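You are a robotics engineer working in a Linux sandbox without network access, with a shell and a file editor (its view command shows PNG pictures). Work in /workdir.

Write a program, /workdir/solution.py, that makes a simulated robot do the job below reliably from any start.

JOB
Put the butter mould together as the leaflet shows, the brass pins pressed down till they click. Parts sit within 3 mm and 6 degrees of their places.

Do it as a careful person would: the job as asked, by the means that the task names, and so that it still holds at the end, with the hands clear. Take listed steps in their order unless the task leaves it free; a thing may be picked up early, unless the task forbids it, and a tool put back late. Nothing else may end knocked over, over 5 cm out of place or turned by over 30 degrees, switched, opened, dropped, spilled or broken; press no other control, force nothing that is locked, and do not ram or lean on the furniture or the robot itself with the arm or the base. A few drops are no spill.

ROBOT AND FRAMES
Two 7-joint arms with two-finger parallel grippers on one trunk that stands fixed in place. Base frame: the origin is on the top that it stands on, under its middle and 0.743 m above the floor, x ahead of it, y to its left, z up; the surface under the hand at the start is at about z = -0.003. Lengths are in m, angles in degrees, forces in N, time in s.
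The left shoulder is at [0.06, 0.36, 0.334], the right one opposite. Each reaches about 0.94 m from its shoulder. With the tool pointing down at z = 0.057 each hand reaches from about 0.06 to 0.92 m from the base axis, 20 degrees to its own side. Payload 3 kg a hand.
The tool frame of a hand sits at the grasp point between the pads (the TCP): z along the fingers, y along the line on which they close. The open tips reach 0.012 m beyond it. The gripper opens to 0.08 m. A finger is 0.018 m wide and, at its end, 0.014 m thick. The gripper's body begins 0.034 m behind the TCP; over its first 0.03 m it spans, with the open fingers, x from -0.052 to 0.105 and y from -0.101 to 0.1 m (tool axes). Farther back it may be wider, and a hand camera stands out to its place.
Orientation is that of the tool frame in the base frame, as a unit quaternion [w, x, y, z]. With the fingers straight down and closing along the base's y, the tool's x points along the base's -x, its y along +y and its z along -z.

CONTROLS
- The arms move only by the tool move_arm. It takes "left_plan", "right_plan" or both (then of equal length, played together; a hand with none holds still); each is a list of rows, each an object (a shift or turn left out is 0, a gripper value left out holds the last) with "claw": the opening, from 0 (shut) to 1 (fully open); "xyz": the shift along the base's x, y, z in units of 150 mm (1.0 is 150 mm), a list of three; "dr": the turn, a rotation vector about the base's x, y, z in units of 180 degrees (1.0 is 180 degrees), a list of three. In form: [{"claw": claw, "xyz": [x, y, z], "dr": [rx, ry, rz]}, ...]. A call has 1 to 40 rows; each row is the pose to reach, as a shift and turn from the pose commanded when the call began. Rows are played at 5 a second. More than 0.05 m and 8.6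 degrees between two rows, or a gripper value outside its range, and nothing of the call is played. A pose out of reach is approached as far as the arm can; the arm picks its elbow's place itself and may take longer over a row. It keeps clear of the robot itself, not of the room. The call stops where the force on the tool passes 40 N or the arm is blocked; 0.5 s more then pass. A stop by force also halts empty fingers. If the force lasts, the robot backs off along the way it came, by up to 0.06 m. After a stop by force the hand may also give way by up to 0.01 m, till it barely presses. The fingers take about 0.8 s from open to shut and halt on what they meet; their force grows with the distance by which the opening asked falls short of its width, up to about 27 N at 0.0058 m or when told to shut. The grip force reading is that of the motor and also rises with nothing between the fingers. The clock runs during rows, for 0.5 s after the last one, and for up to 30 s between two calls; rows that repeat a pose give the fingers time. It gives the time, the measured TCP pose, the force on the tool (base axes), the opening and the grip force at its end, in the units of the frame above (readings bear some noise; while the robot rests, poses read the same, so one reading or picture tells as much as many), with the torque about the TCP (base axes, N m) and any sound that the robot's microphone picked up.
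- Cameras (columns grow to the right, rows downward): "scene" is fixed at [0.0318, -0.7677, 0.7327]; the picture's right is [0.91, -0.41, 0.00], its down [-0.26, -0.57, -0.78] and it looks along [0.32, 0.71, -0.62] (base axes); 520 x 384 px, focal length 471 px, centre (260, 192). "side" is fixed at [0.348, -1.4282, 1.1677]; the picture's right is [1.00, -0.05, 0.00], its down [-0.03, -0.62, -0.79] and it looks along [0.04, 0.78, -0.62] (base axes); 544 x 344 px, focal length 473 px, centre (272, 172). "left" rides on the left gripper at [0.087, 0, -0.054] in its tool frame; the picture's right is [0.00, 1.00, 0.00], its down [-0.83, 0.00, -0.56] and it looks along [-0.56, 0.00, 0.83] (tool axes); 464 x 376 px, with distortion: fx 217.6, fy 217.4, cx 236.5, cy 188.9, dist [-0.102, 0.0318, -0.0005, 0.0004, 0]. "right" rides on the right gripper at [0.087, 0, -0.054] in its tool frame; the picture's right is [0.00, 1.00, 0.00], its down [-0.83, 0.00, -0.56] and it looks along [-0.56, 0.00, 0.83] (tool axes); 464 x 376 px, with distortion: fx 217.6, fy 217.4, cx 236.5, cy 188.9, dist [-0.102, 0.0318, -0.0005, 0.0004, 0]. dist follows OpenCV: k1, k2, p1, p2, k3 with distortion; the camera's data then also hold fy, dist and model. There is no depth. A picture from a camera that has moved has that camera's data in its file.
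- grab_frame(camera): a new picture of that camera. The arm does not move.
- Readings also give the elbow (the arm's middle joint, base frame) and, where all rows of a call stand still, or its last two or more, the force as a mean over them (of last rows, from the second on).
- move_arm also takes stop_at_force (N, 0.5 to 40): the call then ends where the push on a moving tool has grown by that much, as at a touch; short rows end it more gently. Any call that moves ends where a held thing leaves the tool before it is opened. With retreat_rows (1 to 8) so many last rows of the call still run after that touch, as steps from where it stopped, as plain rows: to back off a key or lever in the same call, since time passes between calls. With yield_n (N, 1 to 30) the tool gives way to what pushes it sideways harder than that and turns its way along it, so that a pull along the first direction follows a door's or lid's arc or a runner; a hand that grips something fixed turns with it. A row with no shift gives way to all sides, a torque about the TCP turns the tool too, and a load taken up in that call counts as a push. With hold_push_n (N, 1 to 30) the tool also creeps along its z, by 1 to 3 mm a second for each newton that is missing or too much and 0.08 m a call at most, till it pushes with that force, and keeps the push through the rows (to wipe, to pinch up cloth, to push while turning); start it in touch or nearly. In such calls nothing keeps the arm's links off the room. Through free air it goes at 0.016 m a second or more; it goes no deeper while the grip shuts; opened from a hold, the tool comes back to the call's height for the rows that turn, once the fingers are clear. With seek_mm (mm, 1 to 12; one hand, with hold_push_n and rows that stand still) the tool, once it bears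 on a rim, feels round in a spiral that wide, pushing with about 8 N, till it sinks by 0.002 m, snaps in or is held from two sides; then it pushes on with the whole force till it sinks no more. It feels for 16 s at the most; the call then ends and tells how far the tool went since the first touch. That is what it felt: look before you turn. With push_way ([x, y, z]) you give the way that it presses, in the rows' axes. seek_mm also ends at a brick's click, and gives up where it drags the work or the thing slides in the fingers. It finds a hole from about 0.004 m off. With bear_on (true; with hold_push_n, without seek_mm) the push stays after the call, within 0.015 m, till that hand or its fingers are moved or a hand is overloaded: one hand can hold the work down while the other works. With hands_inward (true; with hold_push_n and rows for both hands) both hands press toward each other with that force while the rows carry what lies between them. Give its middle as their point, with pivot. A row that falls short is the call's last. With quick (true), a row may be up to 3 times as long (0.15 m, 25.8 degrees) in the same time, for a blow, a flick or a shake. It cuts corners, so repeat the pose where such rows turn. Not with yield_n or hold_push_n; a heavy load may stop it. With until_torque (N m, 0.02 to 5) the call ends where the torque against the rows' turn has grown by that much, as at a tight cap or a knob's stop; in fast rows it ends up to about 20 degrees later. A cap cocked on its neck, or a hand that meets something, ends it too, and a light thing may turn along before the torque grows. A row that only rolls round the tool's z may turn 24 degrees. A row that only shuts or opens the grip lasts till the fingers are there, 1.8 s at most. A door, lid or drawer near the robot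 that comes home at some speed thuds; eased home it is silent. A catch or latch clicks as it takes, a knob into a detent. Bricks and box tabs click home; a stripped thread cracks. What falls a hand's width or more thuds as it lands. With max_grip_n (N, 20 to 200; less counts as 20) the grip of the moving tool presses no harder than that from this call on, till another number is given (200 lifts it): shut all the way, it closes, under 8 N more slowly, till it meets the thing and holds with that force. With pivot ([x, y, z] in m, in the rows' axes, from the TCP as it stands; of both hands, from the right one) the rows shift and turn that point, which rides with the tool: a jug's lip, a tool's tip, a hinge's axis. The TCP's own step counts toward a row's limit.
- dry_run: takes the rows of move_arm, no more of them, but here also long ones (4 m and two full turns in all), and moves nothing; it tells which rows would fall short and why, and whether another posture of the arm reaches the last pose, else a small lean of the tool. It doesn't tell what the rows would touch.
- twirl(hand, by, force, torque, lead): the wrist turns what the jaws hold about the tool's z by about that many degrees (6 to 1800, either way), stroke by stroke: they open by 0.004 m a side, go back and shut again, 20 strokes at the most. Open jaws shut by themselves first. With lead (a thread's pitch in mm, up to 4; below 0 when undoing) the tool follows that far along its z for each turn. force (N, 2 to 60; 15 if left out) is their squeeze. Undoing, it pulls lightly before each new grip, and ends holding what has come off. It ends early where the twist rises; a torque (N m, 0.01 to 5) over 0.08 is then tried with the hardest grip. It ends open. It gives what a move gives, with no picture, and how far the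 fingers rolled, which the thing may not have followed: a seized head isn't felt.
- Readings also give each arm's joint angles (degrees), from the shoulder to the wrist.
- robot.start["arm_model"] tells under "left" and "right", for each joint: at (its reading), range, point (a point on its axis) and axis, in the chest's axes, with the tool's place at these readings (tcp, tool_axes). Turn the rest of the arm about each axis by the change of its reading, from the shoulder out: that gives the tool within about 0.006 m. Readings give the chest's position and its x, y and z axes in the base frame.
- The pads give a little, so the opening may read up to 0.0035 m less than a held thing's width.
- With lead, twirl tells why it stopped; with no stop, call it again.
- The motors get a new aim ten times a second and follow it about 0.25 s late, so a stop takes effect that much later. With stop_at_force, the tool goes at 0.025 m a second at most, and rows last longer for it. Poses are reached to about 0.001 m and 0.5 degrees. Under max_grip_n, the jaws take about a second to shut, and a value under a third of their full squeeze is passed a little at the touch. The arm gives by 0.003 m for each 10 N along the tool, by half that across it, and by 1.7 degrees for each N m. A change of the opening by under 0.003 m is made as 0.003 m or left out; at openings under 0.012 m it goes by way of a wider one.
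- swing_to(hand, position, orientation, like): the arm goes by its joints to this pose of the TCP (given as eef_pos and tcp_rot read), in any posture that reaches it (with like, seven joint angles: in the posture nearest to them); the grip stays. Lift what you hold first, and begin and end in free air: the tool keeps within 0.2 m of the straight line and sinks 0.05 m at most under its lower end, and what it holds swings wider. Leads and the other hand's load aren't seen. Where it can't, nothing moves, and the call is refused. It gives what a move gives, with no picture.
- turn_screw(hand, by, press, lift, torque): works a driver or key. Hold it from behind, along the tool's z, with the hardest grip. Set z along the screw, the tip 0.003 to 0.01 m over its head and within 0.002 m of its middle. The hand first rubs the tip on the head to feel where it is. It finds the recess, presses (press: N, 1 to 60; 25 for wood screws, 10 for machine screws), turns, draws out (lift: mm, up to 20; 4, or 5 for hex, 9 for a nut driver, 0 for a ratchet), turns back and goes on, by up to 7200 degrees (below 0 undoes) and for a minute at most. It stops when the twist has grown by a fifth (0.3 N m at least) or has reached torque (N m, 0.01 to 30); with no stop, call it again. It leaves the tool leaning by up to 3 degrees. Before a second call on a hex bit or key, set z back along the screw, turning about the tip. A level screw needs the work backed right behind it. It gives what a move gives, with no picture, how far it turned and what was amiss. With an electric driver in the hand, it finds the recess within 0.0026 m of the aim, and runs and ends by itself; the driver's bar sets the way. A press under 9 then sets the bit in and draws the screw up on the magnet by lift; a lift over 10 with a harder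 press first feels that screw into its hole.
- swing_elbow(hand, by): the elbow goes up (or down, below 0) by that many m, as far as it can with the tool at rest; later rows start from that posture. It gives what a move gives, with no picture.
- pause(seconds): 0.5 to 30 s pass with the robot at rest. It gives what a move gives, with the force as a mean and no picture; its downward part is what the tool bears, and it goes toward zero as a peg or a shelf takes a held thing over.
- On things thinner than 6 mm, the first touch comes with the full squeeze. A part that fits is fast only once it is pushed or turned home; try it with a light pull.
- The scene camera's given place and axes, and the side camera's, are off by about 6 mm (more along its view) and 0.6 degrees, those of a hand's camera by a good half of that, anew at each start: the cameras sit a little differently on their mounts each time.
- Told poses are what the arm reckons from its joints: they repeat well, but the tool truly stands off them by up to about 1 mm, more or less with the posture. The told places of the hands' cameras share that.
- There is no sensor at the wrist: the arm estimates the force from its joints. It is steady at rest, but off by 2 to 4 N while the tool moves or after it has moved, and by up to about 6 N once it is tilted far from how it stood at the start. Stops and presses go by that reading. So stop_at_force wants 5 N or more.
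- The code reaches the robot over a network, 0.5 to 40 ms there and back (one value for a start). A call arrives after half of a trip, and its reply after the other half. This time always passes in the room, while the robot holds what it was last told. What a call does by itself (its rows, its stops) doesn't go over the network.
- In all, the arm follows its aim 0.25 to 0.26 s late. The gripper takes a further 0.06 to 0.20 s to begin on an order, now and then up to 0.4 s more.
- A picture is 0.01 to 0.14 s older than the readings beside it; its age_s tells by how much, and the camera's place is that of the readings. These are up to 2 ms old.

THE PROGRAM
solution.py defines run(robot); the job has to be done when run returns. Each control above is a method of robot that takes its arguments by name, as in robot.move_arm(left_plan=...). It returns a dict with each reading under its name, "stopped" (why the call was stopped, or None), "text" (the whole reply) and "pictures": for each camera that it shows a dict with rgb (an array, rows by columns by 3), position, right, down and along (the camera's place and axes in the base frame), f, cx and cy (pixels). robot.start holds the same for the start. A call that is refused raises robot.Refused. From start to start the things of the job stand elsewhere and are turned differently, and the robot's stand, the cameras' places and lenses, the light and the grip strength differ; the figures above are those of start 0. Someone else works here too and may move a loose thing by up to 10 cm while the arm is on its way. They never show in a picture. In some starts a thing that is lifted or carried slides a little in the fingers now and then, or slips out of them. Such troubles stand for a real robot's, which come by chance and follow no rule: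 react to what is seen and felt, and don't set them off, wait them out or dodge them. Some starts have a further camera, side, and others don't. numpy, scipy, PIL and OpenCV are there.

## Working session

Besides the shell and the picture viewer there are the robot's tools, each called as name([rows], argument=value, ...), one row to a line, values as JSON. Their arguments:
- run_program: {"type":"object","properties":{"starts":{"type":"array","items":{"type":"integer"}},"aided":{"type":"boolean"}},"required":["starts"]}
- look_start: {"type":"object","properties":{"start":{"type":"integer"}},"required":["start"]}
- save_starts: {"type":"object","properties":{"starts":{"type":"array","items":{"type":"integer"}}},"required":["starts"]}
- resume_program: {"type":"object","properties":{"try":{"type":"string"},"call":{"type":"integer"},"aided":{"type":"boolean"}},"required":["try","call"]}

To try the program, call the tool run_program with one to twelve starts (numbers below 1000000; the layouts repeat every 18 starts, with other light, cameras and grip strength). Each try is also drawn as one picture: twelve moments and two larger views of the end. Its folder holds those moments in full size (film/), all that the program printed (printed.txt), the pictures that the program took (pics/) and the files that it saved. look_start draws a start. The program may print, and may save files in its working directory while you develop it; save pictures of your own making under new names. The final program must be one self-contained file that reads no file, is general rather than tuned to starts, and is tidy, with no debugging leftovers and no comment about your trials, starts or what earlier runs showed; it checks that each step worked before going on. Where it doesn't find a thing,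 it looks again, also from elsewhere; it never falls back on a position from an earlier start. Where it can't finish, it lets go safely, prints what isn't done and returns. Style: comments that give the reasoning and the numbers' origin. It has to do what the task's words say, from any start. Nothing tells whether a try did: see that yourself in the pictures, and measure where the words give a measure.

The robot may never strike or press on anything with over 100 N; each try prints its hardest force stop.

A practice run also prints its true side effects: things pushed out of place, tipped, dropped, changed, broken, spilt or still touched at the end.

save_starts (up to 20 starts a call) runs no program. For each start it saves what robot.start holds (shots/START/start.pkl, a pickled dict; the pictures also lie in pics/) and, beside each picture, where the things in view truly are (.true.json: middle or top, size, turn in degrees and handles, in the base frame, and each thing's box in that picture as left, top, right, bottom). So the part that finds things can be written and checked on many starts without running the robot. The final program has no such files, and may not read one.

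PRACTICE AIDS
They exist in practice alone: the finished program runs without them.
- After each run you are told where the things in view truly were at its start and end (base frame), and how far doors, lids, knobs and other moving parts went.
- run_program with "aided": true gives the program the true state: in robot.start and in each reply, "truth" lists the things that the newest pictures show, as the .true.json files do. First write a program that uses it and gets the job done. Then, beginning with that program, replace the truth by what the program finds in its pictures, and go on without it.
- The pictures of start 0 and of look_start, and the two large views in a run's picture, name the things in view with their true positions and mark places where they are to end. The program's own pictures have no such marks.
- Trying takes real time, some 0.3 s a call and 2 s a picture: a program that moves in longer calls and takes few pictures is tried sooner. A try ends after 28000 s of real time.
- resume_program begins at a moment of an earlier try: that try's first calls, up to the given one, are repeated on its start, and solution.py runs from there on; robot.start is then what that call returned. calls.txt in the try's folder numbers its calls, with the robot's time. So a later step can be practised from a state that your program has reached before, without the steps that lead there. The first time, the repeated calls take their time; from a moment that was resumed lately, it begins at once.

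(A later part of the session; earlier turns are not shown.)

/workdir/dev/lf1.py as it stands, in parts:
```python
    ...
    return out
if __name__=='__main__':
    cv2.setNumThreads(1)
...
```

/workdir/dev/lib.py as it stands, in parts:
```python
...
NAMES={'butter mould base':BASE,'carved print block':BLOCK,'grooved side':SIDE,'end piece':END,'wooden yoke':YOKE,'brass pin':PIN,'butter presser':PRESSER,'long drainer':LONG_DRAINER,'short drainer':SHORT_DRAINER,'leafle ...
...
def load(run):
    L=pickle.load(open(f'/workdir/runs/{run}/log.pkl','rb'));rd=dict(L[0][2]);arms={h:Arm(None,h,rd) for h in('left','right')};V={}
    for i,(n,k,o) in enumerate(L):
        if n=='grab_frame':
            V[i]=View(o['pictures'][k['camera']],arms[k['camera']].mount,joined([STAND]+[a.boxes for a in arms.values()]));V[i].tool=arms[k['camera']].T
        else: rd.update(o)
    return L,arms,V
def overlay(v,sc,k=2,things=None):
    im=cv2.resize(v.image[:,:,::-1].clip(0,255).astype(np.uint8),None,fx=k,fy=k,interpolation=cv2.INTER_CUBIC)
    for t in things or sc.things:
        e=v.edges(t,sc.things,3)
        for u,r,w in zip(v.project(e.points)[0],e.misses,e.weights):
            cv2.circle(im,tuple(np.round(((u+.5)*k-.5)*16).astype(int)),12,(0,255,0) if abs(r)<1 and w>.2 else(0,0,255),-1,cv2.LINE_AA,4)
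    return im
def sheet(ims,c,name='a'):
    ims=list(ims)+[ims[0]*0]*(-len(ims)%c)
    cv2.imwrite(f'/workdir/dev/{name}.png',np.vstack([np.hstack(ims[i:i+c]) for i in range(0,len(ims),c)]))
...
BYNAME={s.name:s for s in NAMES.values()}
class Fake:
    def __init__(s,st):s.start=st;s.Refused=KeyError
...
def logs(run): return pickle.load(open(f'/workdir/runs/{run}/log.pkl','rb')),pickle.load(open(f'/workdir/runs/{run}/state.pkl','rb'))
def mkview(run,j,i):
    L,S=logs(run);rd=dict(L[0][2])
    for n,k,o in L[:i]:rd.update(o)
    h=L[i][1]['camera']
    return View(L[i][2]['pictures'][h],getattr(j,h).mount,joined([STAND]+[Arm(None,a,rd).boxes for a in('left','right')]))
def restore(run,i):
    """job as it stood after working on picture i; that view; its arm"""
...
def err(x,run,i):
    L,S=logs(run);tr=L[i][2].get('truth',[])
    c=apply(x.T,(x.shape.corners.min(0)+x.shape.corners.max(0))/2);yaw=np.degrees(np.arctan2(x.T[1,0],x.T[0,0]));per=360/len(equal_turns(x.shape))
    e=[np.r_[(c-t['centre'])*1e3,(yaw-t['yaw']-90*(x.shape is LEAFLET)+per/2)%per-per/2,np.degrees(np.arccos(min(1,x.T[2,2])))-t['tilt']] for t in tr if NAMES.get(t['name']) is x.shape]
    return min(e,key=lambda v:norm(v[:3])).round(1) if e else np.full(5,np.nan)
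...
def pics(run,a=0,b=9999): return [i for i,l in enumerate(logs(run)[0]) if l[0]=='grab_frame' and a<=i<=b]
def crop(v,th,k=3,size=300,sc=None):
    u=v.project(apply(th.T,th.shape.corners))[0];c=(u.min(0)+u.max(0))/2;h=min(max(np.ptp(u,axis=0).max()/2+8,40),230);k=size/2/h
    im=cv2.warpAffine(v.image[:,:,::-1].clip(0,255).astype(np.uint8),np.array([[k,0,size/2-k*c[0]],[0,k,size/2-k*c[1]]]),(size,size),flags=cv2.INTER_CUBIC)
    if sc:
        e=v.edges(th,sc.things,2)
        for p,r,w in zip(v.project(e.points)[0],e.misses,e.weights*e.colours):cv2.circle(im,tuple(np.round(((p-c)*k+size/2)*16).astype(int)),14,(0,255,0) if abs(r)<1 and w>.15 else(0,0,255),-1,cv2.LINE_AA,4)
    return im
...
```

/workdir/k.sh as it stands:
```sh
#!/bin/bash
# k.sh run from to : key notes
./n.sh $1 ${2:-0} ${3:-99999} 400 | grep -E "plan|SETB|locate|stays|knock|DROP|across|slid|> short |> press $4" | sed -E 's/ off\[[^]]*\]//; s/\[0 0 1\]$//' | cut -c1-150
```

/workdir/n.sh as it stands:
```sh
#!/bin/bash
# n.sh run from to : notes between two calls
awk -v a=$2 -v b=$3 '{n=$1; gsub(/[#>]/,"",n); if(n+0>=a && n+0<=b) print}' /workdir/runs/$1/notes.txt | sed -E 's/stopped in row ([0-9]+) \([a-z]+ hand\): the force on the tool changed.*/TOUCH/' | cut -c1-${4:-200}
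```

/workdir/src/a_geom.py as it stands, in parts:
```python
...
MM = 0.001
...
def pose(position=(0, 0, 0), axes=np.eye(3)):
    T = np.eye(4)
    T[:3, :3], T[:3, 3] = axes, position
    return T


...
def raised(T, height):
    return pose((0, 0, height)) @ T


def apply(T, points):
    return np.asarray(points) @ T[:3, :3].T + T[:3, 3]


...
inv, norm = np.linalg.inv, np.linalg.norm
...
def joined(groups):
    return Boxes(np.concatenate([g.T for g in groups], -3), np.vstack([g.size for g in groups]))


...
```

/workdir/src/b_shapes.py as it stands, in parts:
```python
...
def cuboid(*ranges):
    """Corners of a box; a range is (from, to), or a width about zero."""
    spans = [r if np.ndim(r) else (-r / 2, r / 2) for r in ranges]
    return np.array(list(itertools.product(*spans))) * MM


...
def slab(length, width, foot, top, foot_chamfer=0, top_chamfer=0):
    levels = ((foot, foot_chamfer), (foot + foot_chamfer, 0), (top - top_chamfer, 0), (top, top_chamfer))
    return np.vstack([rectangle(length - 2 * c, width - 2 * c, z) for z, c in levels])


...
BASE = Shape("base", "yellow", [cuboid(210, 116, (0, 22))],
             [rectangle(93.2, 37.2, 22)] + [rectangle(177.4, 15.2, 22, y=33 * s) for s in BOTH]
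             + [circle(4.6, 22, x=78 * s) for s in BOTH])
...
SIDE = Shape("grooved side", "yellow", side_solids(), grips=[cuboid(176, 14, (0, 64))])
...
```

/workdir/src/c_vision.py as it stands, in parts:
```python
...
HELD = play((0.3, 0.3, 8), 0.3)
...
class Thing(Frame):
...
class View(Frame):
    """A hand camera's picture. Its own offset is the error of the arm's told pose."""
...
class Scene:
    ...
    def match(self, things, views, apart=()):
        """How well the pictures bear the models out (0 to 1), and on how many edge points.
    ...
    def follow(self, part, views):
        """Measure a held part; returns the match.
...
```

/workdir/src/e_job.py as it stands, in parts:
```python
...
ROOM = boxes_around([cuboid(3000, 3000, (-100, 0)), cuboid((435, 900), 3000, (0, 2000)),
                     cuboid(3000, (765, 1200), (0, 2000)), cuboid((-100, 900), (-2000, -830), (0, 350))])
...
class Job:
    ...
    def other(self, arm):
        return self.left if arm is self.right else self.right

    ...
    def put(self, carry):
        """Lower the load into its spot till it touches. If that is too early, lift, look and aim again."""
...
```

run_program(starts=[95,97,98,100,101,102,104,107,103,93], aided=true)

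```text
start 95: the program ran to its end; ended at 610 s after 418 calls; force stops 0; side effects: none; picture: runs/026_start95/film.png
truly, at the start (base frame, m): butter mould base middle [0.329, 0.245, 0.002], turned -6.0 degrees; carved print block middle [0.286, 0.015, 0.002], turned -116.0 degrees; grooved side middle [0.46, 0.448, 0.031], turned -8.0 degrees; end piece middle [0.429, 0.614, 0.035], turned -74.0 degrees; wooden yoke middle [0.353, -0.039, 0.009], turned 164.0 degrees; grooved side middle [0.451, 0.383, 0.031], turned -8.0 degrees; end piece middle [0.444, 0.56, 0.035], turned -74.0 degrees; wooden yoke middle [0.387, -0.218, 0.009], turned -97.0 degrees; butter presser middle [0.462, 0.047, 0.031], turned 80.0 degrees; brass pin middle [0.515, 0.639, 0.05], turned -74.0 degrees; brass pin middle [0.531, 0.585, 0.05], turned -74.0 degrees; short drainer middle [0.475, 0.598, 0.006], turned -74.0 degrees; leaflet middle [0.639, 0.137, 0.124], turned -102.0 degrees; long drainer middle [0.455, 0.416, 0.001], turned -98.0 degrees
truly, at the end (base frame, m): butter mould base middle [0.33, 0.245, 0.002], turned -6.0 degrees; carved print block middle [0.33, 0.246, 0.018], turned -6.0 degrees; grooved side middle [0.334, 0.279, 0.037], turned 174.0 degrees; end piece middle [0.27, 0.253, 0.041], turned 174.0 degrees; wooden yoke middle [0.408, 0.237, 0.067], turned 174.0 degrees; grooved side middle [0.326, 0.213, 0.037], turned -6.0 degrees; end piece middle [0.39, 0.24, 0.041], turned -7.0 degrees; wooden yoke middle [0.253, 0.255, 0.067], turned -6.0 degrees; butter presser middle [0.329, 0.245, 0.069], turned -6.0 degrees; brass pin middle [0.253, 0.254, 0.052], turned -157.0 degrees; brass pin middle [0.407, 0.237, 0.052],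 turned -156.0 degrees
Setback: things near the print block have been moved.
The butter mould is put together.
cpu 80 calls 419 pics 69

start 97: the program ran to its end; ended at 806 s after 566 calls; force stops 0; side effects: none; picture: runs/026_start97/film.png
truly, at the start (base frame, m): butter mould base middle [0.273, -0.286, 0.002], turned 45.0 degrees; carved print block middle [0.497, -0.186, 0.002], turned -116.0 degrees; grooved side middle [0.123, -0.072, 0.031], turned 49.0 degrees; end piece middle [0.062, 0.126, 0.035], turned -24.0 degrees; wooden yoke middle [0.706, -0.274, 0.009], turned -116.0 degrees; grooved side middle [0.173, -0.115, 0.031], turned 49.0 degrees; end piece middle [0.113, 0.103, 0.035], turned -24.0 degrees; wooden yoke middle [0.618, -0.533, 0.009], turned -23.0 degrees; butter presser middle [0.407, -0.408, 0.031], turned -45.0 degrees; brass pin middle [0.099, 0.208, 0.05], turned -24.0 degrees; brass pin middle [0.15, 0.185, 0.05], turned -24.0 degrees; leaflet middle [0.574, 0.015, 0.123], turned -53.0 degrees
truly, at the end (base frame, m): butter mould base middle [0.276, -0.249, 0.002], turned 69.0 degrees; carved print block middle [0.276, -0.249, 0.018], turned -111.0 degrees; grooved side middle [0.245, -0.237, 0.037], turned -111.0 degrees; end piece middle [0.255, -0.305, 0.041], turned 69.0 degrees; wooden yoke middle [0.249, -0.323, 0.067], turned -111.0 degrees; grooved side middle [0.307, -0.26, 0.037], turned 69.0 degrees; end piece middle [0.298, -0.191, 0.041], turned -110.0 degrees; wooden yoke middle [0.304, -0.176, 0.067], turned -111.0 degrees; butter presser middle [0.276, -0.249, 0.069], turned -111.0 degrees; brass pin middle [0.249, -0.322, 0.052], turned 37.0 degrees; brass pin middle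 [0.304, -0.175, 0.052], turned 68.0 degrees
solution.py:514: RuntimeWarning: invalid value encountered in divide
  beside = eye + 9 * (points + 3.5 * slopes / (slopes ** 2).sum(1, keepdims=True) - eye)
The butter mould is put together.
cpu 114 calls 567 pics 77

start 98: the program ran to its end; ended at 866 s after 571 calls; force stops 0; side effects: none; picture: runs/026_start98/film.png
truly, at the start (base frame, m): butter mould base middle [0.294, -0.203, 0.006], turned -146.0 degrees; carved print block middle [0.345, -0.345, 0.006], turned -61.0 degrees; grooved side middle [0.19, 0.024, 0.035], turned 26.0 degrees; end piece middle [0.112, 0.181, 0.039], turned -54.0 degrees; wooden yoke middle [0.509, -0.236, 0.013], turned -130.0 degrees; grooved side middle [0.219, -0.035, 0.035], turned 26.0 degrees; end piece middle [0.145, 0.135, 0.039], turned -54.0 degrees; wooden yoke middle [0.642, -0.39, 0.013], turned 11.0 degrees; butter presser middle [0.399, -0.062, 0.035], turned -79.0 degrees; brass pin middle [0.184, 0.234, 0.054], turned -54.0 degrees; brass pin middle [0.218, 0.189, 0.054], turned -54.0 degrees; leaflet middle [0.532, 0.068, 0.128], turned -57.0 degrees
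truly, at the end (base frame, m): butter mould base middle [0.295, -0.203, 0.006], turned -146.0 degrees; carved print block middle [0.295, -0.204, 0.023], turned -146.0 degrees; grooved side middle [0.277, -0.176, 0.041], turned -146.0 degrees; end piece middle [0.245, -0.237, 0.045], turned -146.0 degrees; wooden yoke middle [0.36, -0.158, 0.071], turned -146.0 degrees; grooved side middle [0.314, -0.231, 0.041], turned 34.0 degrees; end piece middle [0.345, -0.17, 0.045], turned -146.0 degrees; wooden yoke middle [0.232, -0.247, 0.071], turned -146.0 degrees; butter presser middle [0.296, -0.203, 0.073], turned 34.0 degrees; brass pin middle [0.231, -0.247, 0.056], turned 32.0 degrees; brass pin middle [0.359, -0.159, 0.056], turned 124.0 degrees
Setback: the left arm cannot reach its goal.
The butter mould is put together.
cpu 141 calls 572 pics 89

start 100: the simulator could not run this start; take another

start 101: the program ran to its end; ended at 655 s after 436 calls; force stops 0; side effects: none; picture: runs/026_start101/film.png
truly, at the start (base frame, m): butter mould base middle [0.258, -0.27, 0.005], turned -169.0 degrees; carved print block middle [0.243, -0.387, 0.005], turned -177.0 degrees; grooved side middle [0.241, -0.049, 0.034], turned 31.0 degrees; end piece middle [0.229, 0.15, 0.038], turned -95.0 degrees; wooden yoke middle [0.311, -0.635, 0.012], turned 45.0 degrees; grooved side middle [0.275, -0.106, 0.034], turned 31.0 degrees; end piece middle [0.224, 0.094, 0.038], turned -95.0 degrees; wooden yoke middle [0.439, -0.736, 0.012], turned 8.0 degrees; butter presser middle [0.427, -0.449, 0.034], turned -157.0 degrees; brass pin middle [0.319, 0.142, 0.053], turned -95.0 degrees; brass pin middle [0.314, 0.086, 0.053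], turned -95.0 degrees; leaflet middle [0.621, -0.12, 0.127], turned -81.0 degrees; long drainer middle [0.258, -0.077, 0.004], turned -59.0 degrees; short drainer middle [0.267, 0.118, 0.009], turned -95.0 degrees
truly, at the end (base frame, m): butter mould base middle [0.296, -0.263, 0.005], turned 168.0 degrees; carved print block middle [0.296, -0.262, 0.021], turned 168.0 degrees; grooved side middle [0.29, -0.295, 0.04], turned -13.0 degrees; end piece middle [0.356, -0.275, 0.044], turned -13.0 degrees; wooden yoke middle [0.221, -0.247, 0.07], turned 168.0 degrees; grooved side middle [0.304, -0.231, 0.04], turned 168.0 degrees; end piece middle [0.238, -0.249, 0.044], turned 168.0 degrees; wooden yoke middle [0.374, -0.28, 0.07], turned 167.0 degrees; butter presser middle [0.298, -0.263, 0.072], turned 167.0 degrees; brass pin middle [0.373, -0.279, 0.055], turned -134.0 degrees; brass pin middle [0.221, -0.246, 0.055], turned -72.0 degrees
Setback: things near the print block have been moved.
The butter mould is put together.
cpu 92 calls 437 pics 69

start 102: the program ran to its end; ended at 655 s after 440 calls; force stops 0; side effects: none; picture: runs/026_start102/film.png
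truly, at the start (base frame, m): butter mould base middle [0.281, -0.25, 0.011], turned -12.0 degrees; carved print block middle [0.336, -0.372, 0.01], turned 173.0 degrees; grooved side middle [0.278, -0.069, 0.04], turned -13.0 degrees; end piece middle [0.387, 0.048, 0.044], turned -84.0 degrees; wooden yoke middle [0.241, -0.769, 0.018], turned -4.0 degrees; grooved side middle [0.263, -0.133, 0.04], turned -13.0 degrees; end piece middle [0.394, -0.008, 0.044], turned -84.0 degrees; wooden yoke middle [0.059, -0.715, 0.018], turned -127.0 degrees; butter presser middle [0.239, -0.571, 0.04], turned 1.0 degrees; brass pin middle [0.477, 0.058, 0.058], turned -84.0 degrees; brass pin middle [0.483, 0.002, 0.058], turned -84.0 degrees; leaflet middle [0.534, -0.341, 0.132], turned -103.0 degrees; short drainer middle [0.43, 0.025, 0.015], turned -84.0 degrees; long drainer middle [0.27, -0.101, 0.01], turned -103.0 degrees
truly, at the end (base frame, m): butter mould base middle [0.281, -0.252, 0.011], turned -11.0 degrees; carved print block middle [0.282, -0.252, 0.027], turned 169.0 degrees; grooved side middle [0.275, -0.284, 0.046], turned -12.0 degrees; end piece middle [0.222, -0.24, 0.05], turned 169.0 degrees; wooden yoke middle [0.358, -0.267, 0.076], turned 168.0 degrees; grooved side middle [0.288, -0.219, 0.046], turned 169.0 degrees; end piece middle [0.341, -0.264, 0.05], turned 169.0 degrees; wooden yoke middle [0.206, -0.237, 0.076], turned 169.0 degrees; butter presser middle [0.282, -0.252, 0.078], turned -11.0 degrees; brass pin middle [0.205, -0.237, 0.061], turned 77.0 degrees; brass pin middle [0.358, -0.267, 0.06], turned 108.0 degrees
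Setback: the yoke slipped out of the fingers.
The butter mould is put together.
cpu 109 calls 441 pics 71

start 104: the program ran to its end; ended at 655 s after 445 calls; force stops 0; side effects: none; picture: runs/026_start104/film.png
truly, at the start (base frame, m): butter mould base middle [0.251, -0.305, 0.009], turned 157.0 degrees; carved print block middle [0.435, -0.293, 0.008], turned 101.0 degrees; grooved side middle [0.422, -0.006, 0.038], turned 6.0 degrees; end piece middle [0.286, 0.129, 0.042], turned -91.0 degrees; wooden yoke middle [0.43, -0.433, 0.016], turned -165.0 degrees; grooved side middle [0.429, -0.071, 0.038], turned 6.0 degrees; end piece middle [0.285, 0.073, 0.042], turned -91.0 degrees; wooden yoke middle [0.525, -0.525, 0.016], turned 89.0 degrees; butter presser middle [0.348, -0.537, 0.038], turned -131.0 degrees; brass pin middle [0.376, 0.127, 0.057], turned -91.0 degrees; brass pin middle [0.375, 0.071, 0.057], turned -91.0 degrees; long drainer middle [0.426, -0.039, 0.008], turned -84.0 degrees; leaflet middle [0.677, -0.208, 0.13], turned -80.0 degrees; short drainer middle [0.326, 0.1, 0.013], turned -91.0 degrees
truly, at the end (base frame, m): butter mould base middle [0.251, -0.305, 0.009], turned 157.0 degrees; carved print block middle [0.251, -0.305, 0.025], turned -23.0 degrees; grooved side middle [0.264, -0.275, 0.044], turned 157.0 degrees; end piece middle [0.195, -0.281, 0.048], turned -23.0 degrees; wooden yoke middle [0.18, -0.275, 0.074], turned 157.0 degrees; grooved side middle [0.238, -0.335, 0.044], turned -24.0 degrees; end piece middle [0.306, -0.329, 0.048], turned 157.0 degrees; wooden yoke middle [0.323, -0.337, 0.074], turned 157.0 degrees; butter presser middle [0.251, -0.305, 0.076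], turned -24.0 degrees; brass pin middle [0.179, -0.274, 0.059], turned -53.0 degrees; brass pin middle [0.323, -0.336, 0.059], turned 67.0 degrees
The butter mould is put together.
cpu 85 calls 446 pics 67

start 107: the program ran to its end; ended at 697 s after 476 calls; force stops 0; side effects: none; picture: runs/026_start107/film.png
truly, at the start (base frame, m): butter mould base middle [0.256, 0.227, 0.006], turned 131.0 degrees; carved print block middle [0.269, 0.009, 0.005], turned -73.0 degrees; grooved side middle [0.341, 0.469, 0.035], turned -14.0 degrees; end piece middle [0.293, 0.627, 0.039], turned -99.0 degrees; wooden yoke middle [0.37, -0.246, 0.013], turned 125.0 degrees; grooved side middle [0.325, 0.405, 0.035], turned -14.0 degrees; end piece middle [0.284, 0.572, 0.039], turned -99.0 degrees; wooden yoke middle [0.442, 0.012, 0.013], turned 1.0 degrees; butter presser middle [0.457, 0.187, 0.035], turned -29.0 degrees; brass pin middle [0.382, 0.612, 0.054], turned -99.0 degrees; brass pin middle [0.372, 0.557, 0.054], turned -99.0 degrees; leaflet middle [0.653, 0.173, 0.127], turned -97.0 degrees; short drainer middle [0.328, 0.593, 0.01], turned -99.0 degrees; long drainer middle [0.333, 0.437, 0.005], turned -104.0 degrees
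truly, at the end (base frame, m): butter mould base middle [0.256, 0.264, 0.006], turned 107.0 degrees; carved print block middle [0.256, 0.264, 0.022], turned -73.0 degrees; grooved side middle [0.288, 0.274, 0.041], turned 107.0 degrees; end piece middle [0.239, 0.322, 0.045], turned -73.0 degrees; wooden yoke middle [0.234, 0.34, 0.071], turned 107.0 degrees; grooved side middle [0.225, 0.254, 0.041], turned -73.0 degrees; end piece middle [0.274, 0.206, 0.045], turned -73.0 degrees; wooden yoke middle [0.279, 0.189, 0.071], turned -73.0 degrees; butter presser middle [0.257, 0.265, 0.073], turned 107.0 degrees; brass pin middle [0.234, 0.339, 0.056], turned -163.0 degrees; brass pin middle [0.279, 0.19, 0.056], turned -133.0 degrees
The butter mould is put together.
cpu 94 calls 477 pics 76

start 103: the program ran to its end; ended at 588 s after 410 calls; force stops 0; side effects: none; picture: runs/026_start103/film.png
truly, at the start (base frame, m): butter mould base middle [0.264, 0.163, 0.003], turned -4.0 degrees; carved print block middle [0.396, -0.07, 0.003], turned 108.0 degrees; grooved side middle [0.476, 0.336, 0.032], turned -19.0 degrees; end piece middle [0.362, 0.512, 0.036], turned -105.0 degrees; wooden yoke middle [0.183, 0.012, 0.01], turned 94.0 degrees; grooved side middle [0.454, 0.274, 0.032], turned -19.0 degrees; end piece middle [0.347, 0.458, 0.036], turned -105.0 degrees; wooden yoke middle [0.315, -0.27, 0.01], turned 124.0 degrees; butter presser middle [0.483, 0.077, 0.032], turned 87.0 degrees; brass pin middle [0.449, 0.489, 0.051], turned -105.0 degrees; brass pin middle [0.434, 0.435, 0.051], turned -105.0 degrees; leaflet middle [0.672, 0.08, 0.124], turned -99.0 degrees; short drainer middle [0.393, 0.475, 0.007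], turned -105.0 degrees; long drainer middle [0.465, 0.305, 0.002], turned -109.0 degrees
truly, at the end (base frame, m): butter mould base middle [0.264, 0.163, 0.003], turned -3.0 degrees; carved print block middle [0.264, 0.164, 0.019], turned 177.0 degrees; grooved side middle [0.262, 0.131, 0.038], turned -3.0 degrees; end piece middle [0.324, 0.16, 0.042], turned 177.0 degrees; wooden yoke middle [0.342, 0.159, 0.068], turned -3.0 degrees; grooved side middle [0.265, 0.196, 0.038], turned 177.0 degrees; end piece middle [0.203, 0.168, 0.042], turned 177.0 degrees; wooden yoke middle [0.187, 0.169, 0.068], turned 177.0 degrees; butter presser middle [0.265, 0.164, 0.07], turned -3.0 degrees; brass pin middle [0.342, 0.159, 0.053], turned -63.0 degrees; brass pin middle [0.187, 0.169, 0.053], turned 27.0 degrees
The butter mould is put together.
cpu 85 calls 411 pics 64

start 93: the program ran to its end; ended at 1490 s after 679 calls; force stops 0; side effects: none; picture: runs/026_start93/film.png
truly, at the start (base frame, m): butter mould base middle [0.275, 0.206, 0.002], turned -63.0 degrees; carved print block middle [0.389, -0.039, 0.002], turned 164.0 degrees; grooved side middle [0.379, 0.454, 0.031], turned -8.0 degrees; end piece middle [0.475, 0.591, 0.035], turned -81.0 degrees; wooden yoke middle [0.312, -0.152, 0.009], turned -107.0 degrees; grooved side middle [0.369, 0.388, 0.031], turned -8.0 degrees; end piece middle [0.483, 0.536, 0.035], turned -81.0 degrees; wooden yoke middle [0.427, 0.071, 0.009], turned -37.0 degrees; butter presser middle [0.473, 0.231, 0.031], turned -137.0 degrees; brass pin middle [0.563, 0.605, 0.05], turned -81.0 degrees; brass pin middle [0.572, 0.55, 0.05], turned -81.0 degrees; leaflet middle [0.68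, 0.162, 0.124], turned -97.0 degrees; long drainer middle [0.374, 0.421, 0.001], turned -98.0 degrees; short drainer middle [0.518, 0.57, 0.006], turned -81.0 degrees
truly, at the end (base frame, m): butter mould base middle [0.275, 0.206, 0.002], turned -63.0 degrees; carved print block middle [0.275, 0.206, 0.018], turned 117.0 degrees; grooved side middle [0.589, 0.505, 0.028], turned -91.0 degrees; end piece middle [0.517, 0.609, 0.035], turned -70.0 degrees; wooden yoke middle [0.312, -0.152, 0.009], turned -107.0 degrees; grooved side middle [0.246, 0.191, 0.037], turned -63.0 degrees; end piece middle [0.531, 0.556, 0.041], turned -70.0 degrees; wooden yoke middle [0.427, 0.071, 0.009], turned -37.0 degrees; butter presser middle [0.473, 0.231, 0.031], turned -137.0 degrees; brass pin middle [0.605, 0.641, 0.05], turned -79.0 degrees; brass pin middle [0.627, 0.581, 0.05], turned -85.0 degrees
Setback: the grooved side slipped out of the fingers.
Not done: placing the grooved side, placing the end piece, placing the yoke, placing the brass pin, placing the presser.
cpu 312 calls 680 pics 136
```

```bash
cd /workdir && ./k.sh 026_start93 0 | head -70; ./k.sh 026_start93 0 | tail -12
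```

```text
42> plan right <print err[-0.6 0.4 0.4 0.4 0]> 0.00 Carry 0.05 -1.00 -1.00 seat [0 0 0.017] 
66> short 0.17 1 <print err[-0.5 -0.3 0.4 0 0]>
71> plan right <grooved err[0.4 0.4 0.2 -0.4 0]> 2.08 Carry 0.01 -1.00 -1.00 seat [0 -0.033 0.014] 
100> across 2 <grooved err[-0 0.1 -4 0.5 0]> <base off[-6.6 6.1 -0.3 -0 -0 2.9] err[-0.1 0.5 0.1 -0.1 0]> [-0.17 0.06 -0.02 0 -0.05 -0.01] 0.86 [0.512
105> short -3.37 1 <grooved err[0.4 0.6 -3.3 -0.2 1]>
110> plan left <grooved err[-0.4 0.1 -0.2 -0.3 0]> 6.57 Carry 0.01 -0.97 -0.97 seat [0 0.033 0.014] 
147> SETBACK the left arm did not get through
153> stays <grooved err[-124.8 -53.5 -17 122.7 143]> 0.33
153> locate <grooved err[-125.4 -53.3 -16.9 -57.3 143]> 0.33 [0 0.03 0.03 0.33]
165> stays <grooved err[-124.6 -53.6 -17.1 122.6 143]> 0.18
165> locate <grooved err[-0.1 0.2 -0.1 -179.8 143]> 0.84 [0.84 0.84 0.84 0.84]
165> plan left <grooved err[-0.1 0.2 -0.1 -179.8 143]> 15.86 Nudge [0.021 0.021 0] False -1.00
177> stays <grooved err[-14.9 -18.5 -2.8 179.6 142]> 0.58
177> plan left <grooved err[-14.9 -18.5 -2.8 179.6 142]> 14.94 Nudge [0.049 0.049 0] False -1.00
189> stays <grooved err[-25.2 -23.6 8.2 170.5 135]> 0.13
189> locate <grooved err[-17 -17 8.3 173.9 135]> 0.21 [0 0.04 0.05 0.21]
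201> stays <grooved err[-25 -23 8 170 135]> 0.11
201> locate <grooved err[0.4 -0.1 0.1 179.8 135]> 0.70 [0.69 0.7 0.7 0.7]
201> knocked <short err[-17.8 -30.3 0.4 -3.5 0]> 0.01 606
207> stays <short err[-18.3 -31.5 0.4 -5.9 0]> 0.01
207> locate <short err[0.6 0.5 -0 179.8 0]> 0.68 [0 0.68]
208> plan left <grooved err[0.6 -0.1 0 179.7 135]> 10.17 Nudge [0.069 -0.04 0] True -1.00
220> stays <grooved err[-0.3 -0.1 -0.3 179.8 135]> 0.90
220> plan left <grooved err[-0.3 -0.1 -0.3 179.8 135]> 10.16 Nudge [0.069 -0.04 0] True -1.00
232> stays <grooved err[-14.4 1.3 2.7 167.2 130]> 0.13
232> locate <grooved err[-16.9 -15.9 -38.5 5.1 130]> 0.21 [0.04 0.14 0.2 0.21]
244> stays <grooved err[-12.2 3.3 2.7 168.1 130]> 0.13
244> locate <grooved err[0.1 -0.2 0.4 179.8 130]> 0.83 [0.83 0.83 0.83 0.83]
244> plan left <grooved err[0.1 -0.2 0.4 179.8 130]> 9.99 Nudge [0.077 -0.021 0] True -1.00
256> stays <grooved err[-3.5 8.7 4.3 172.5 122]> 0.12
256> locate <grooved err[2.4 0.3 4.3 179.9 122]> 0.57 [0.08 0.16 0.19 0.57]
268> stays <grooved err[-7.1 4 4.3 169.7 122]> 0.16
268> locate <grooved err[0.3 -0.4 0.4 -180 122]> 0.84 [0.84 0.84 0.84 0.84]
268> plan left <grooved err[0.3 -0.4 0.4 -180 122]> 9.89 Nudge [0.077 -0.021 0] True -1.00
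280> stays <grooved err[0.1 0.4 0.5 180 122]> 0.89
280> plan left <grooved err[0.1 0.4 0.5 180 122]> 9.89 Nudge [0.077 -0.021 0] True -1.00
292> stays <grooved err[-31.4 6.2 0.5 179.5 124]> 0.03
292> locate <grooved err[-15.5 -46.6 -34.5 2.9 124]> 0.16 [0.05 0.08 0.12 0.16]
304> stays <grooved err[-30.4 5.1 0.5 179.8 124]> 0.06
304> locate <grooved err[-0.5 -0.4 0.4 -180 124]> 0.78 [0.78 0.78 0.78 0.78]
304> knocked <short err[-28.8 8.1 0 173.4 0]> 0.03 578
310> stays <short err[-25.9 8.2 -0.1 176.3 0]> 0.09
310> locate <short err[-0.1 -0.3 -0.1 -179.7 0]> 0.65 [0.09 0.65]
322> stays <short err[-29 6.1 -0.1 175 0]> 0.03
322> locate <short err[0 -0.3 -0.4 0.4 0]> 0.72 [0.03 0.72]
323> plan left <grooved err[-0.3 -0.6 0.3 -180 124]> 9.55 Nudge [0.077 -0.021 0] True -1.00
335> stays <grooved err[-0.3 -0 0.3 -179.4 122]> 0.89
335> plan left <grooved err[-0.3 -0 0.3 -179.4 122]> 11.41 Nudge [0.01 -0.039 0] True -1.00
347> stays <grooved err[0.1 0.2 0.2 -179.9 122]> 0.88
347> plan left <grooved err[0.1 0.2 0.2 -179.9 122]> 11.44 Nudge [0.01 -0.039 0] True -1.00
359> stays <grooved err[0.3 0.1 -0 -180 122]> 0.86
359> plan left <grooved err[0.3 0.1 -0 -180 122]> 11.43 Nudge [0.01 -0.039 0] True -1.00
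371> stays <grooved err[1.5 -1.3 2.3 179.9 118]> 0.53
371> locate <grooved err[1.2 -1.4 2.7 180 118]> 0.62 [0.08 0.09 0.18 0.62]
383> stays <grooved err[1.6 -0.5 2.2 -179.8 118]> 0.56
383> plan left <grooved err[1.6 -0.5 2.2 -179.8 118]> 11.42 Nudge [0.008 -0.029 0] True -1.00
395> stays <grooved err[1.9 -0.6 3.4 179.5 116]> 0.65
395> plan left <grooved err[1.9 -0.6 3.4 179.5 116]> 12.33 Nudge [0.008 -0.029 0] True -1.00
407> stays <grooved err[1.1 -1.4 3.6 179.7 115]> 0.51
407> locate <grooved err[0.8 -1.4 4 179.6 115]> 0.50 [0.07 0.18 0.23 0.5]
419> stays <grooved err[1.3 -1 3.1 179.8 115]> 0.56
419> plan left <grooved err[1.3 -1 3.1 179.8 115]> 12.55 Nudge [0.008 -0.029 0] True -1.00
431> stays <grooved err[1.5 -1.4 4.4 179.8 114]> 0.64
431> plan left <grooved err[1.5 -1.4 4.4 179.8 114]> 12.49 Nudge [0.015 -0.026 0] True -0.97
443> stays <grooved err[1.8 -0.9 5.3 179.8 113]> 0.68
443> plan left <grooved err[1.8 -0.9 5.3 179.8 113]> 12.71 Nudge [0.028 -0.028 0] True -0.97
455> stays <grooved err[1.5 -1.2 5.8 179.8 113]> 0.60
455> plan left <grooved err[1.5 -1.2 5.8 179.8 113]> 14.56 Nudge [0.021 -0.021 0] True -0.89
467> stays <grooved err[1.8 -1.3 5.4 179.9 113]> 0.67
467> plan left <grooved err[1.8 -1.3 5.4 179.9 113]> 14.76 Nudge [0.028 -0.028 0] True -0.89
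611> plan left <grooved err[2 -1.1 5.2 179.9 112]> 15.41 Nudge [0.028 -0.028 0] True -0.89
623> stays <grooved err[2.2 -1.2 4.9 -179.9 112]> 0.66
623> plan left <grooved err[2.2 -1.2 4.9 -179.9 112]> 15.66 Nudge [0 0.03 0] False -1.00
635> stays <grooved err[1.6 -1.3 5.5 179.6 112]> 0.55
635> locate <grooved err[1.5 -1.3 5.9 179.6 112]> 0.60 [0.04 0.07 0.11 0.6]
647> stays <grooved err[2.2 -1 5 -180 112]> 0.54
647> locate <grooved err[-0.1 -0.3 0 -179.9 112]> 0.84 [0.84 0.84 0.84 0.84]
647> plan left <grooved err[-0.1 -0.3 0 -179.9 112]> 15.31 Nudge [0.005 0.019 0] False -1.00
659> stays <grooved err[0.2 -0.3 0 -179.9 111]> 0.83
659> plan left <grooved err[0.2 -0.3 0 -179.9 111]> 15.44 Nudge [0.005 0.019 0] False -1.00
671> stays <grooved err[0.2 -0.3 0 -179.8 111]> 0.86
671> plan left <grooved err[0.2 -0.3 0 -179.8 111]> 15.45 Nudge [0.005 0.019 0] False -0.97
```

View /workdir/runs/026_start93/film.png

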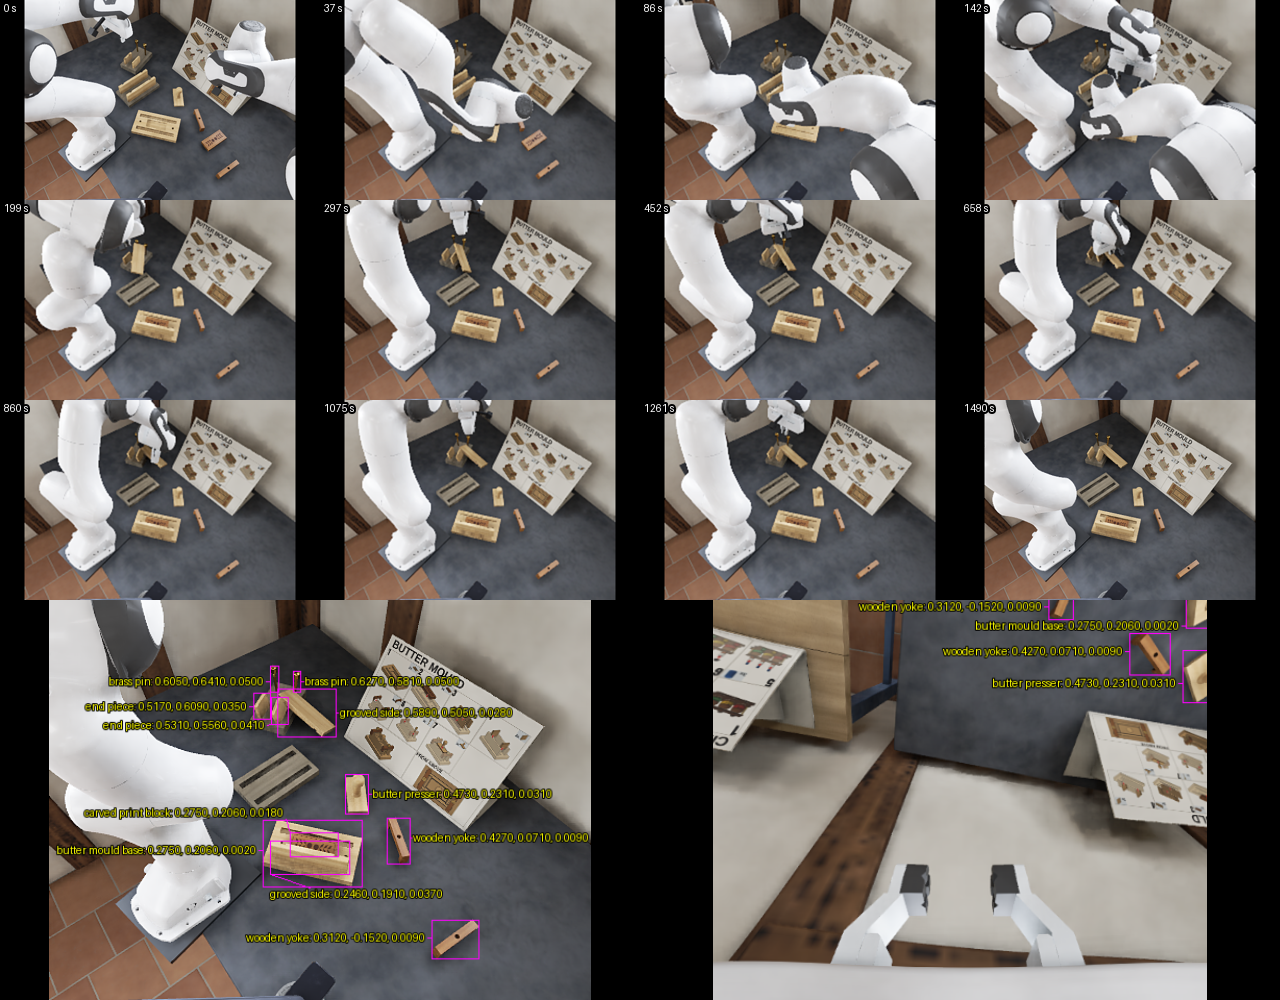

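```bash
cd /workdir && ./n.sh 026_start93 86 106 220; ./n.sh 026_start93 138 148 260; cd dev; cat > t3.py <<'E'
from lib import *
run='026_start93'
P=pics(run,86,101);print(P)
j,v2,arm2=restore(run,P[-1]);arm=j.other(arm2);part=j.load(arm);v1=mkview(run,j,P[-2]);sc=j.scene
part.put(arm,part.rest,HELD)
e=err(part,run,P[-2]);print(e)
T0=pose(-e[:3]*MM)@part.T
ims=[]
for dz in range(-6,3):
    part.put(arm,inv(arm.T)@raised(T0,dz*MM),HELD)
    print(dz,np.round(sc.match([part],[v1]),2),np.round(sc.match([part],[v2]),2))
    if dz in(-4,0):ims+=[crop(v,part,size=600,sc=sc) for v in(v1,v2)]
sheet(ims,2)
E
python t3.py
```

```text
  #86 move r 121.40 [334.8 393.3 80.3] [68 73 4 39 -4 69 -101] [1 -1 -1.5] 14.00   
  #87 move r 123.30 [334.3 393.6 170.5] [68 65 5 39 -4 76 -101] [-1.3 -0.9 -0.4] 14.00   
  #88 swin r 126.80 [513.9 -31.6 352.1] [42 2 -6 114 0 65 -98] [0.5 0.6 0.5] 14.00   
  #89 swin r 128.80 [230.2 221.9 177.1] [74 21 0 114 0 45 -43] [0.3 -0.4 -0.8] 14.00   
91> held 1 <grooved off[-0.3 -0 0.3 0.2 0.2 0.1] err[-0.2 -0 0.7 -0.3 0]> 0.59
91> track <base off[-6.6 5.9 -0.2 -0 -0 2.9] err[-0.2 0.3 0.2 -0.1 0]> 0.84 213
  #93 move r 134.60 [230 223 87] [72 31 1 115 -0 34 -44] [1.1 -0.8 0.2] 14.00   
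95> held 1 <grooved off[0.4 -0.1 -3 0.1 -1.3 0.2] err[-0.3 1.2 -4 0.5 0]> 0.63
95> track <base off[-6.6 6.1 -0.3 -0 -0 2.9] err[-0.1 0.5 0 -0.1 0]> 0.92 405
  #96 swin l 139.00 [238 751.6 312.1] [-78 -12 10 133 7 71 -80] [-0.5 0.1 1.2] 80.00   
  #97 swin l 141.60 [403.5 244.6 192.1] [-19 -7 32 146 18 64 -162] [-0.8 -0.5 0.9] 80.00   
  #100 swin l 147.50 [189.6 717.1 550.1] [-68 -30 -1 116 -0 94 0] [-0.7 -0.1 0.9] 80.00   
100> held 2 <grooved off[-0.8 -0 -0.5 0.6 1 0] err[-0 0.1 -4 0.5 0]> 0.55
100> across 2 <grooved off[-0.8 -0 -0.5 0.6 1 0] err[-0 0.1 -4 0.5 0]> <base off[-6.6 6.1 -0.3 -0 -0 2.9] err[-0.1 0.5 0.1 -0.1 0]> [-0.17 0.06 -0.02 0 -0.05 -0.01] 0.86 [0.512 123]
  #102 move r 149.00 [229.1 221.9 90.1] [74 30 0 115 -2 34 -41] [0.2 0 0] 14.00   
  #103 move r 151.90 [230.4 222.2 67] [71 33 2 116 0 29 -44] [1.7 -0.2 0.3] 14.00   
  #104 move r 152.80 [230.8 219.7 68] [71 32 2 117 0 28 -44] [1.2 0.1 -1.3] 14.00   
  #105 move r 154.70 [229.6 221.7 56.4] [74 34 -1 114 0 31 -43] [1.8 -0.5 2.5] 14.00   
105> short -3.37 1 <grooved off[-0.8 -0 -0.5 0.6 1 0] err[0.4 0.6 -3.3 -0.2 1]>
  #106 move r 155.60 [229.6 221.7 56.3] [74 34 -1 114 0 31 -43] [1.6 -0.7 2.4] 29.90   
  #138 move l 191.00 [472.4 537.1 148.2] [-94 9 78 152 78 3 7] [-1.4 0.7 0.9] 13.10   
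  #139 move l 191.90 [476.2 539.4 152.3] [-95 6 77 152 73 6 6] [-1.7 2.1 -0.8] 13.10   
  #140 move l 192.80 [476.8 539.1 156.8] [-97 3 78 152 72 12 1] [-0.7 1 -1.2] 13.10   
  #141 move l 193.70 [478 539.8 160.9] [-97 0 77 151 68 16 -1] [-1.1 0.4 0.1] 13.10   
  #142 move l 194.70 [476.2 538.6 166.8] [-98 -5 77 151 68 22 -4] [0 -1 0.3] 13.10   
  #143 move l 195.60 [473 539.1 171.7] [-97 -9 75 151 65 27 -8] [-0.3 -0.1 -0.1] 13.10   
  #144 move l 196.50 [469.3 538.1 177.2] [-96 -12 72 151 62 31 -10] [-0.6 0.3 -0.4] 13.10   
  #145 move l 197.40 [462.6 537.6 183.3] [-95 -15 71 151 60 36 -14] [-1.3 0 0.6] 13.10   
  #146 move l 198.10 [454.4 536.8 189.4] [-93 -18 68 151 57 40 -17] [-0.4 0.7 -0.8] 13.10   
  #147 move l 199.00 [446.4 538.3 197.6] [-92 -20 66 151 53 45 -20] [-0.2 0.1 0.7] 0.00 stopped in row 1 (left hand): the held thing left the tool; the commanded pose is now the measured one stopped in row 1 (left hand): the held thing left the tool; the comma
147> SETBACK the left arm did not get through
  #148 swin l 201.20 [424.7 540.6 209.2] [-57 -10 32 147 1 50 -32] [-1.6 -0.9 0.1] 0.00   
[91, 95, 99]
[-0.1  0.4 -0.4  0.3  0.2]
-6 [  0.15 177.  ] [  0.35 125.  ]
-5 [  0.18 175.  ] [  0.36 123.  ]
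-4 [  0.23 176.  ] [  0.54 123.  ]
-3 [  0.46 173.  ] [  0.56 122.  ]
-2 [  0.51 172.  ] [  0.62 124.  ]
-1 [  0.49 164.  ] [  0.68 120.  ]
0 [  0.34 159.  ] [  0.5 122. ]
1 [  0.28 154.  ] [  0.45 121.  ]
2 [  0.24 146.  ] [  0.57 120.  ]
```

View /workdir/dev/a.png

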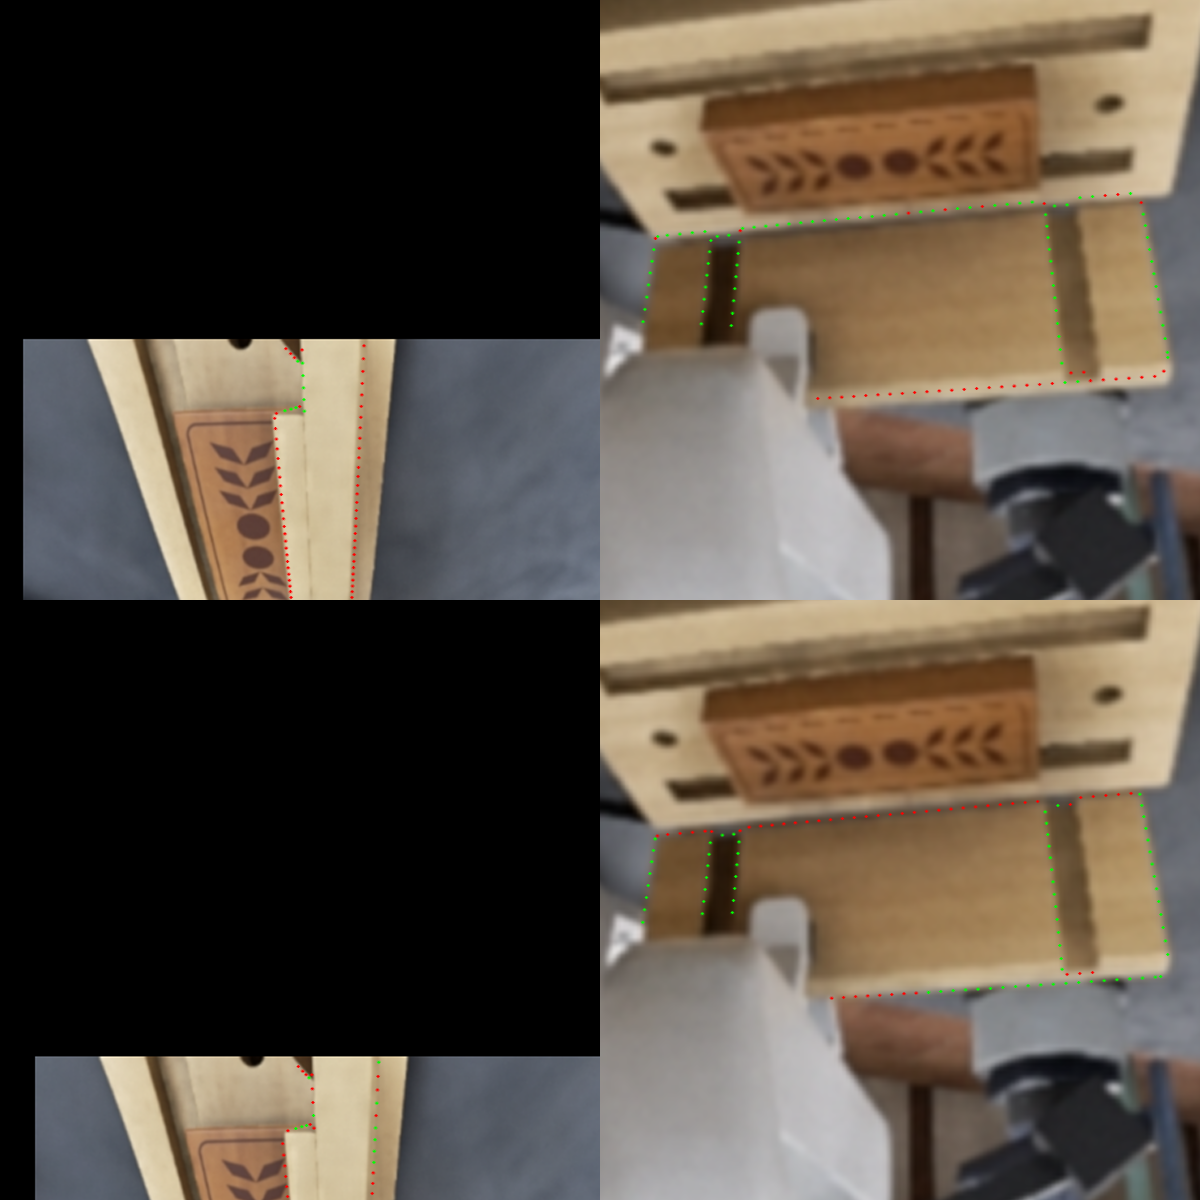

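```bash
cd /workdir/dev && cat s8.py; cat > h0.py <<'E'
# collect own-camera pictures of held sides with the pose as taken and the truth
from lib import *
import glob,re
out=[]
for r in sorted(glob.glob('/workdir/runs/02[3-6]*')):
    run=r.split('/')[-1]
    if not os.path.exists(r+'/notes.txt'):continue
    ids=[int(m[1]) for l in open(r+'/notes.txt') if (m:=re.match(r'(\d+)> held 1 <grooved',l))]
    if not ids:continue
    L,S=logs(run)
    for i in ids:
        rd=dict(L[0][2])
        for n,k,o in L[:i]:rd.update(o)
        rd.pop('pictures',0)
        out.append(dict(run=run,i=i,rd=rd,pic=L[i][2],hand=L[i][1]['camera'],st=S[i]))
    logs.cache_clear()
pickle.dump(out,open('held.pkl','wb'));print(len(out))
E
python h0.py
```

```text
from lib import *
import lib,re,glob,textwrap
s=open('c_old.py').read();s=textwrap.dedent(s[s.index('    def follow'):]);exec(s,lib.__dict__);old=lib.follow
R=[]
for f in sorted(glob.glob('../runs/02[012]*/notes.txt')+glob.glob('../runs/019*/notes.txt'))[int(sys.argv[1])::2]:
    run=f.split('/')[2];txt=open(f).read();L,S=logs(run);P=pics(run)
    for i,n in sorted(set((int(a),int(b or 1)) for a,b in re.findall(r'(\d+)> held (\d)?',txt))):
        k=[p for p in P if p<=i][-n:]
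        if k[0] not in S:continue
        j,v,arm=restore(run,k[0]);p=j.load(arm)
        if not p:continue
        V=[v]+[mkview(run,j,x) for x in k[1:]];start=p.rest if n==1 else p.local
        if n==2:j.scene.adjust(V,[j.base]+V[1:],(4,3,2))
        out=[]
        for fn in(old,Scene.follow):
            p.put(arm,start,HELD);m=fn(j.scene,p,V);out+=[m,norm(err(p,run,k[0])[:2]),p.offset[4]*57.3]
        R.append((p.shape.name,n,*out))
        if abs(out[1]-out[4])>1 or out[4]>3.5:print(run,i,n,p.shape.name[:6],'old %.2f %.1f %.0f  new %.2f %.1f %.0f'%tuple(out),flush=True)
    logs.cache_clear()
print(len(R),np.nanmean([r[2:] for r in R],0).round(2))Traceback (most recent call last):
  File "/workdir/dev/h0.py", line 15, in <module>
    out.append(dict(run=run,i=i,rd=rd,pic=L[i][2],hand=L[i][1]['camera'],st=S[i]))
                                                       ~~~~~~~^^^^^^^^^^
KeyError: 'camera'
```

```bash
cd /workdir/dev && sed -i "s/^    for i in ids:/    for i in [i for i in ids if L[i][0]=='grab_frame']:/" h0.py && python h0.py && cat > h1.py <<'E'
from lib import *
import lib
H=pickle.load(open('held.pkl','rb'))
def setup(h):
    j=Job(Fake(h['rd']));st=h['st'];sc=j.scene;sc.table.rest,sc.table.offset=st['table'];j.room=ROOM
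    for a in j.arms:a.mount.offset=st['mounts'][a.hand]
    sc.things=[Thing(BYNAME[t[0]],None,t[2],t[4]) for t in st['things']]
    for th,t in zip(sc.things,st['things']):
        th.parent=sc.table if t[1]=='table' else getattr(j,t[1]) if isinstance(t[1],str) else sc.things[t[1]];th.offset=t[3]
        if th.shape is BASE:j.base=th
    arm=getattr(j,h['hand']);v=View(h['pic']['pictures'][h['hand']],arm.mount,joined([j.feet,j.left.boxes,j.right.boxes]))
    p=j.load(arm)
    if p:p.put(arm,p.rest,HELD)
    return j,v,arm,p
def er(x,h):
    c=apply(x.T,(x.shape.corners.min(0)+x.shape.corners.max(0))/2)
    return min([(c-t['centre'])*1e3 for t in h['pic'].get('truth',[]) if NAMES.get(t['name']) is SIDE]+[np.full(3,99)],key=norm)
def remodel(foot,top):
    board = slab(176, 14, 0, 64, foot,top)
    cuts = [((-88, -7), (88, 2)), ((-88, 2), (-66, 7)), ((-55, 2), (55, 7)), ((66, 2), (88, 7))]
    SIDE.__init__("grooved side", "yellow",[np.clip(board, np.r_[low, 0] * MM, np.r_[high, 64] * MM) for low, high in cuts],grips=[cuboid(176, 14, (0, 64))])
if __name__=='__main__':
    R=[];ims=[]
    for h in H:
        j,v,arm,p=setup(h)
        if not p or norm(er(p,h))>2.5:continue
        rest=p.rest;row=[]
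        for top in(0.01,0.4,0.8,1.2,1.6):
            remodel(1.2,top);p.put(arm,rest,HELD);m=j.scene.follow(p,[v]);row.append((m,er(p,h)[2]))
            if top==1.2 and len(R)%14==0:ims.append(overlay(v,j.scene,2,[p])[:,280:680])
        R.append(row)
    R=np.array(R);print(len(R),R.mean(0).round(2),R[:,:,1].std(0).round(2),(abs(R[:,:,1]-np.median(R[:,:,1],0))>2).sum(0),np.percentile(R[:,:,0],10,axis=0).round(2))
    sheet(ims[:8],4)
E
python h1.py
```

```text
113
108 [[ 0.64 -1.7 ]
 [ 0.65 -1.19]
 [ 0.65 -0.76]
 [ 0.66 -0.34]
 [ 0.67 -0.14]] [1.47 1.37 1.52 1.44 1.37] [12 10 10  7  7] [0.51 0.52 0.53 0.54 0.55]<string>:514: RuntimeWarning: invalid value encountered in divide
```

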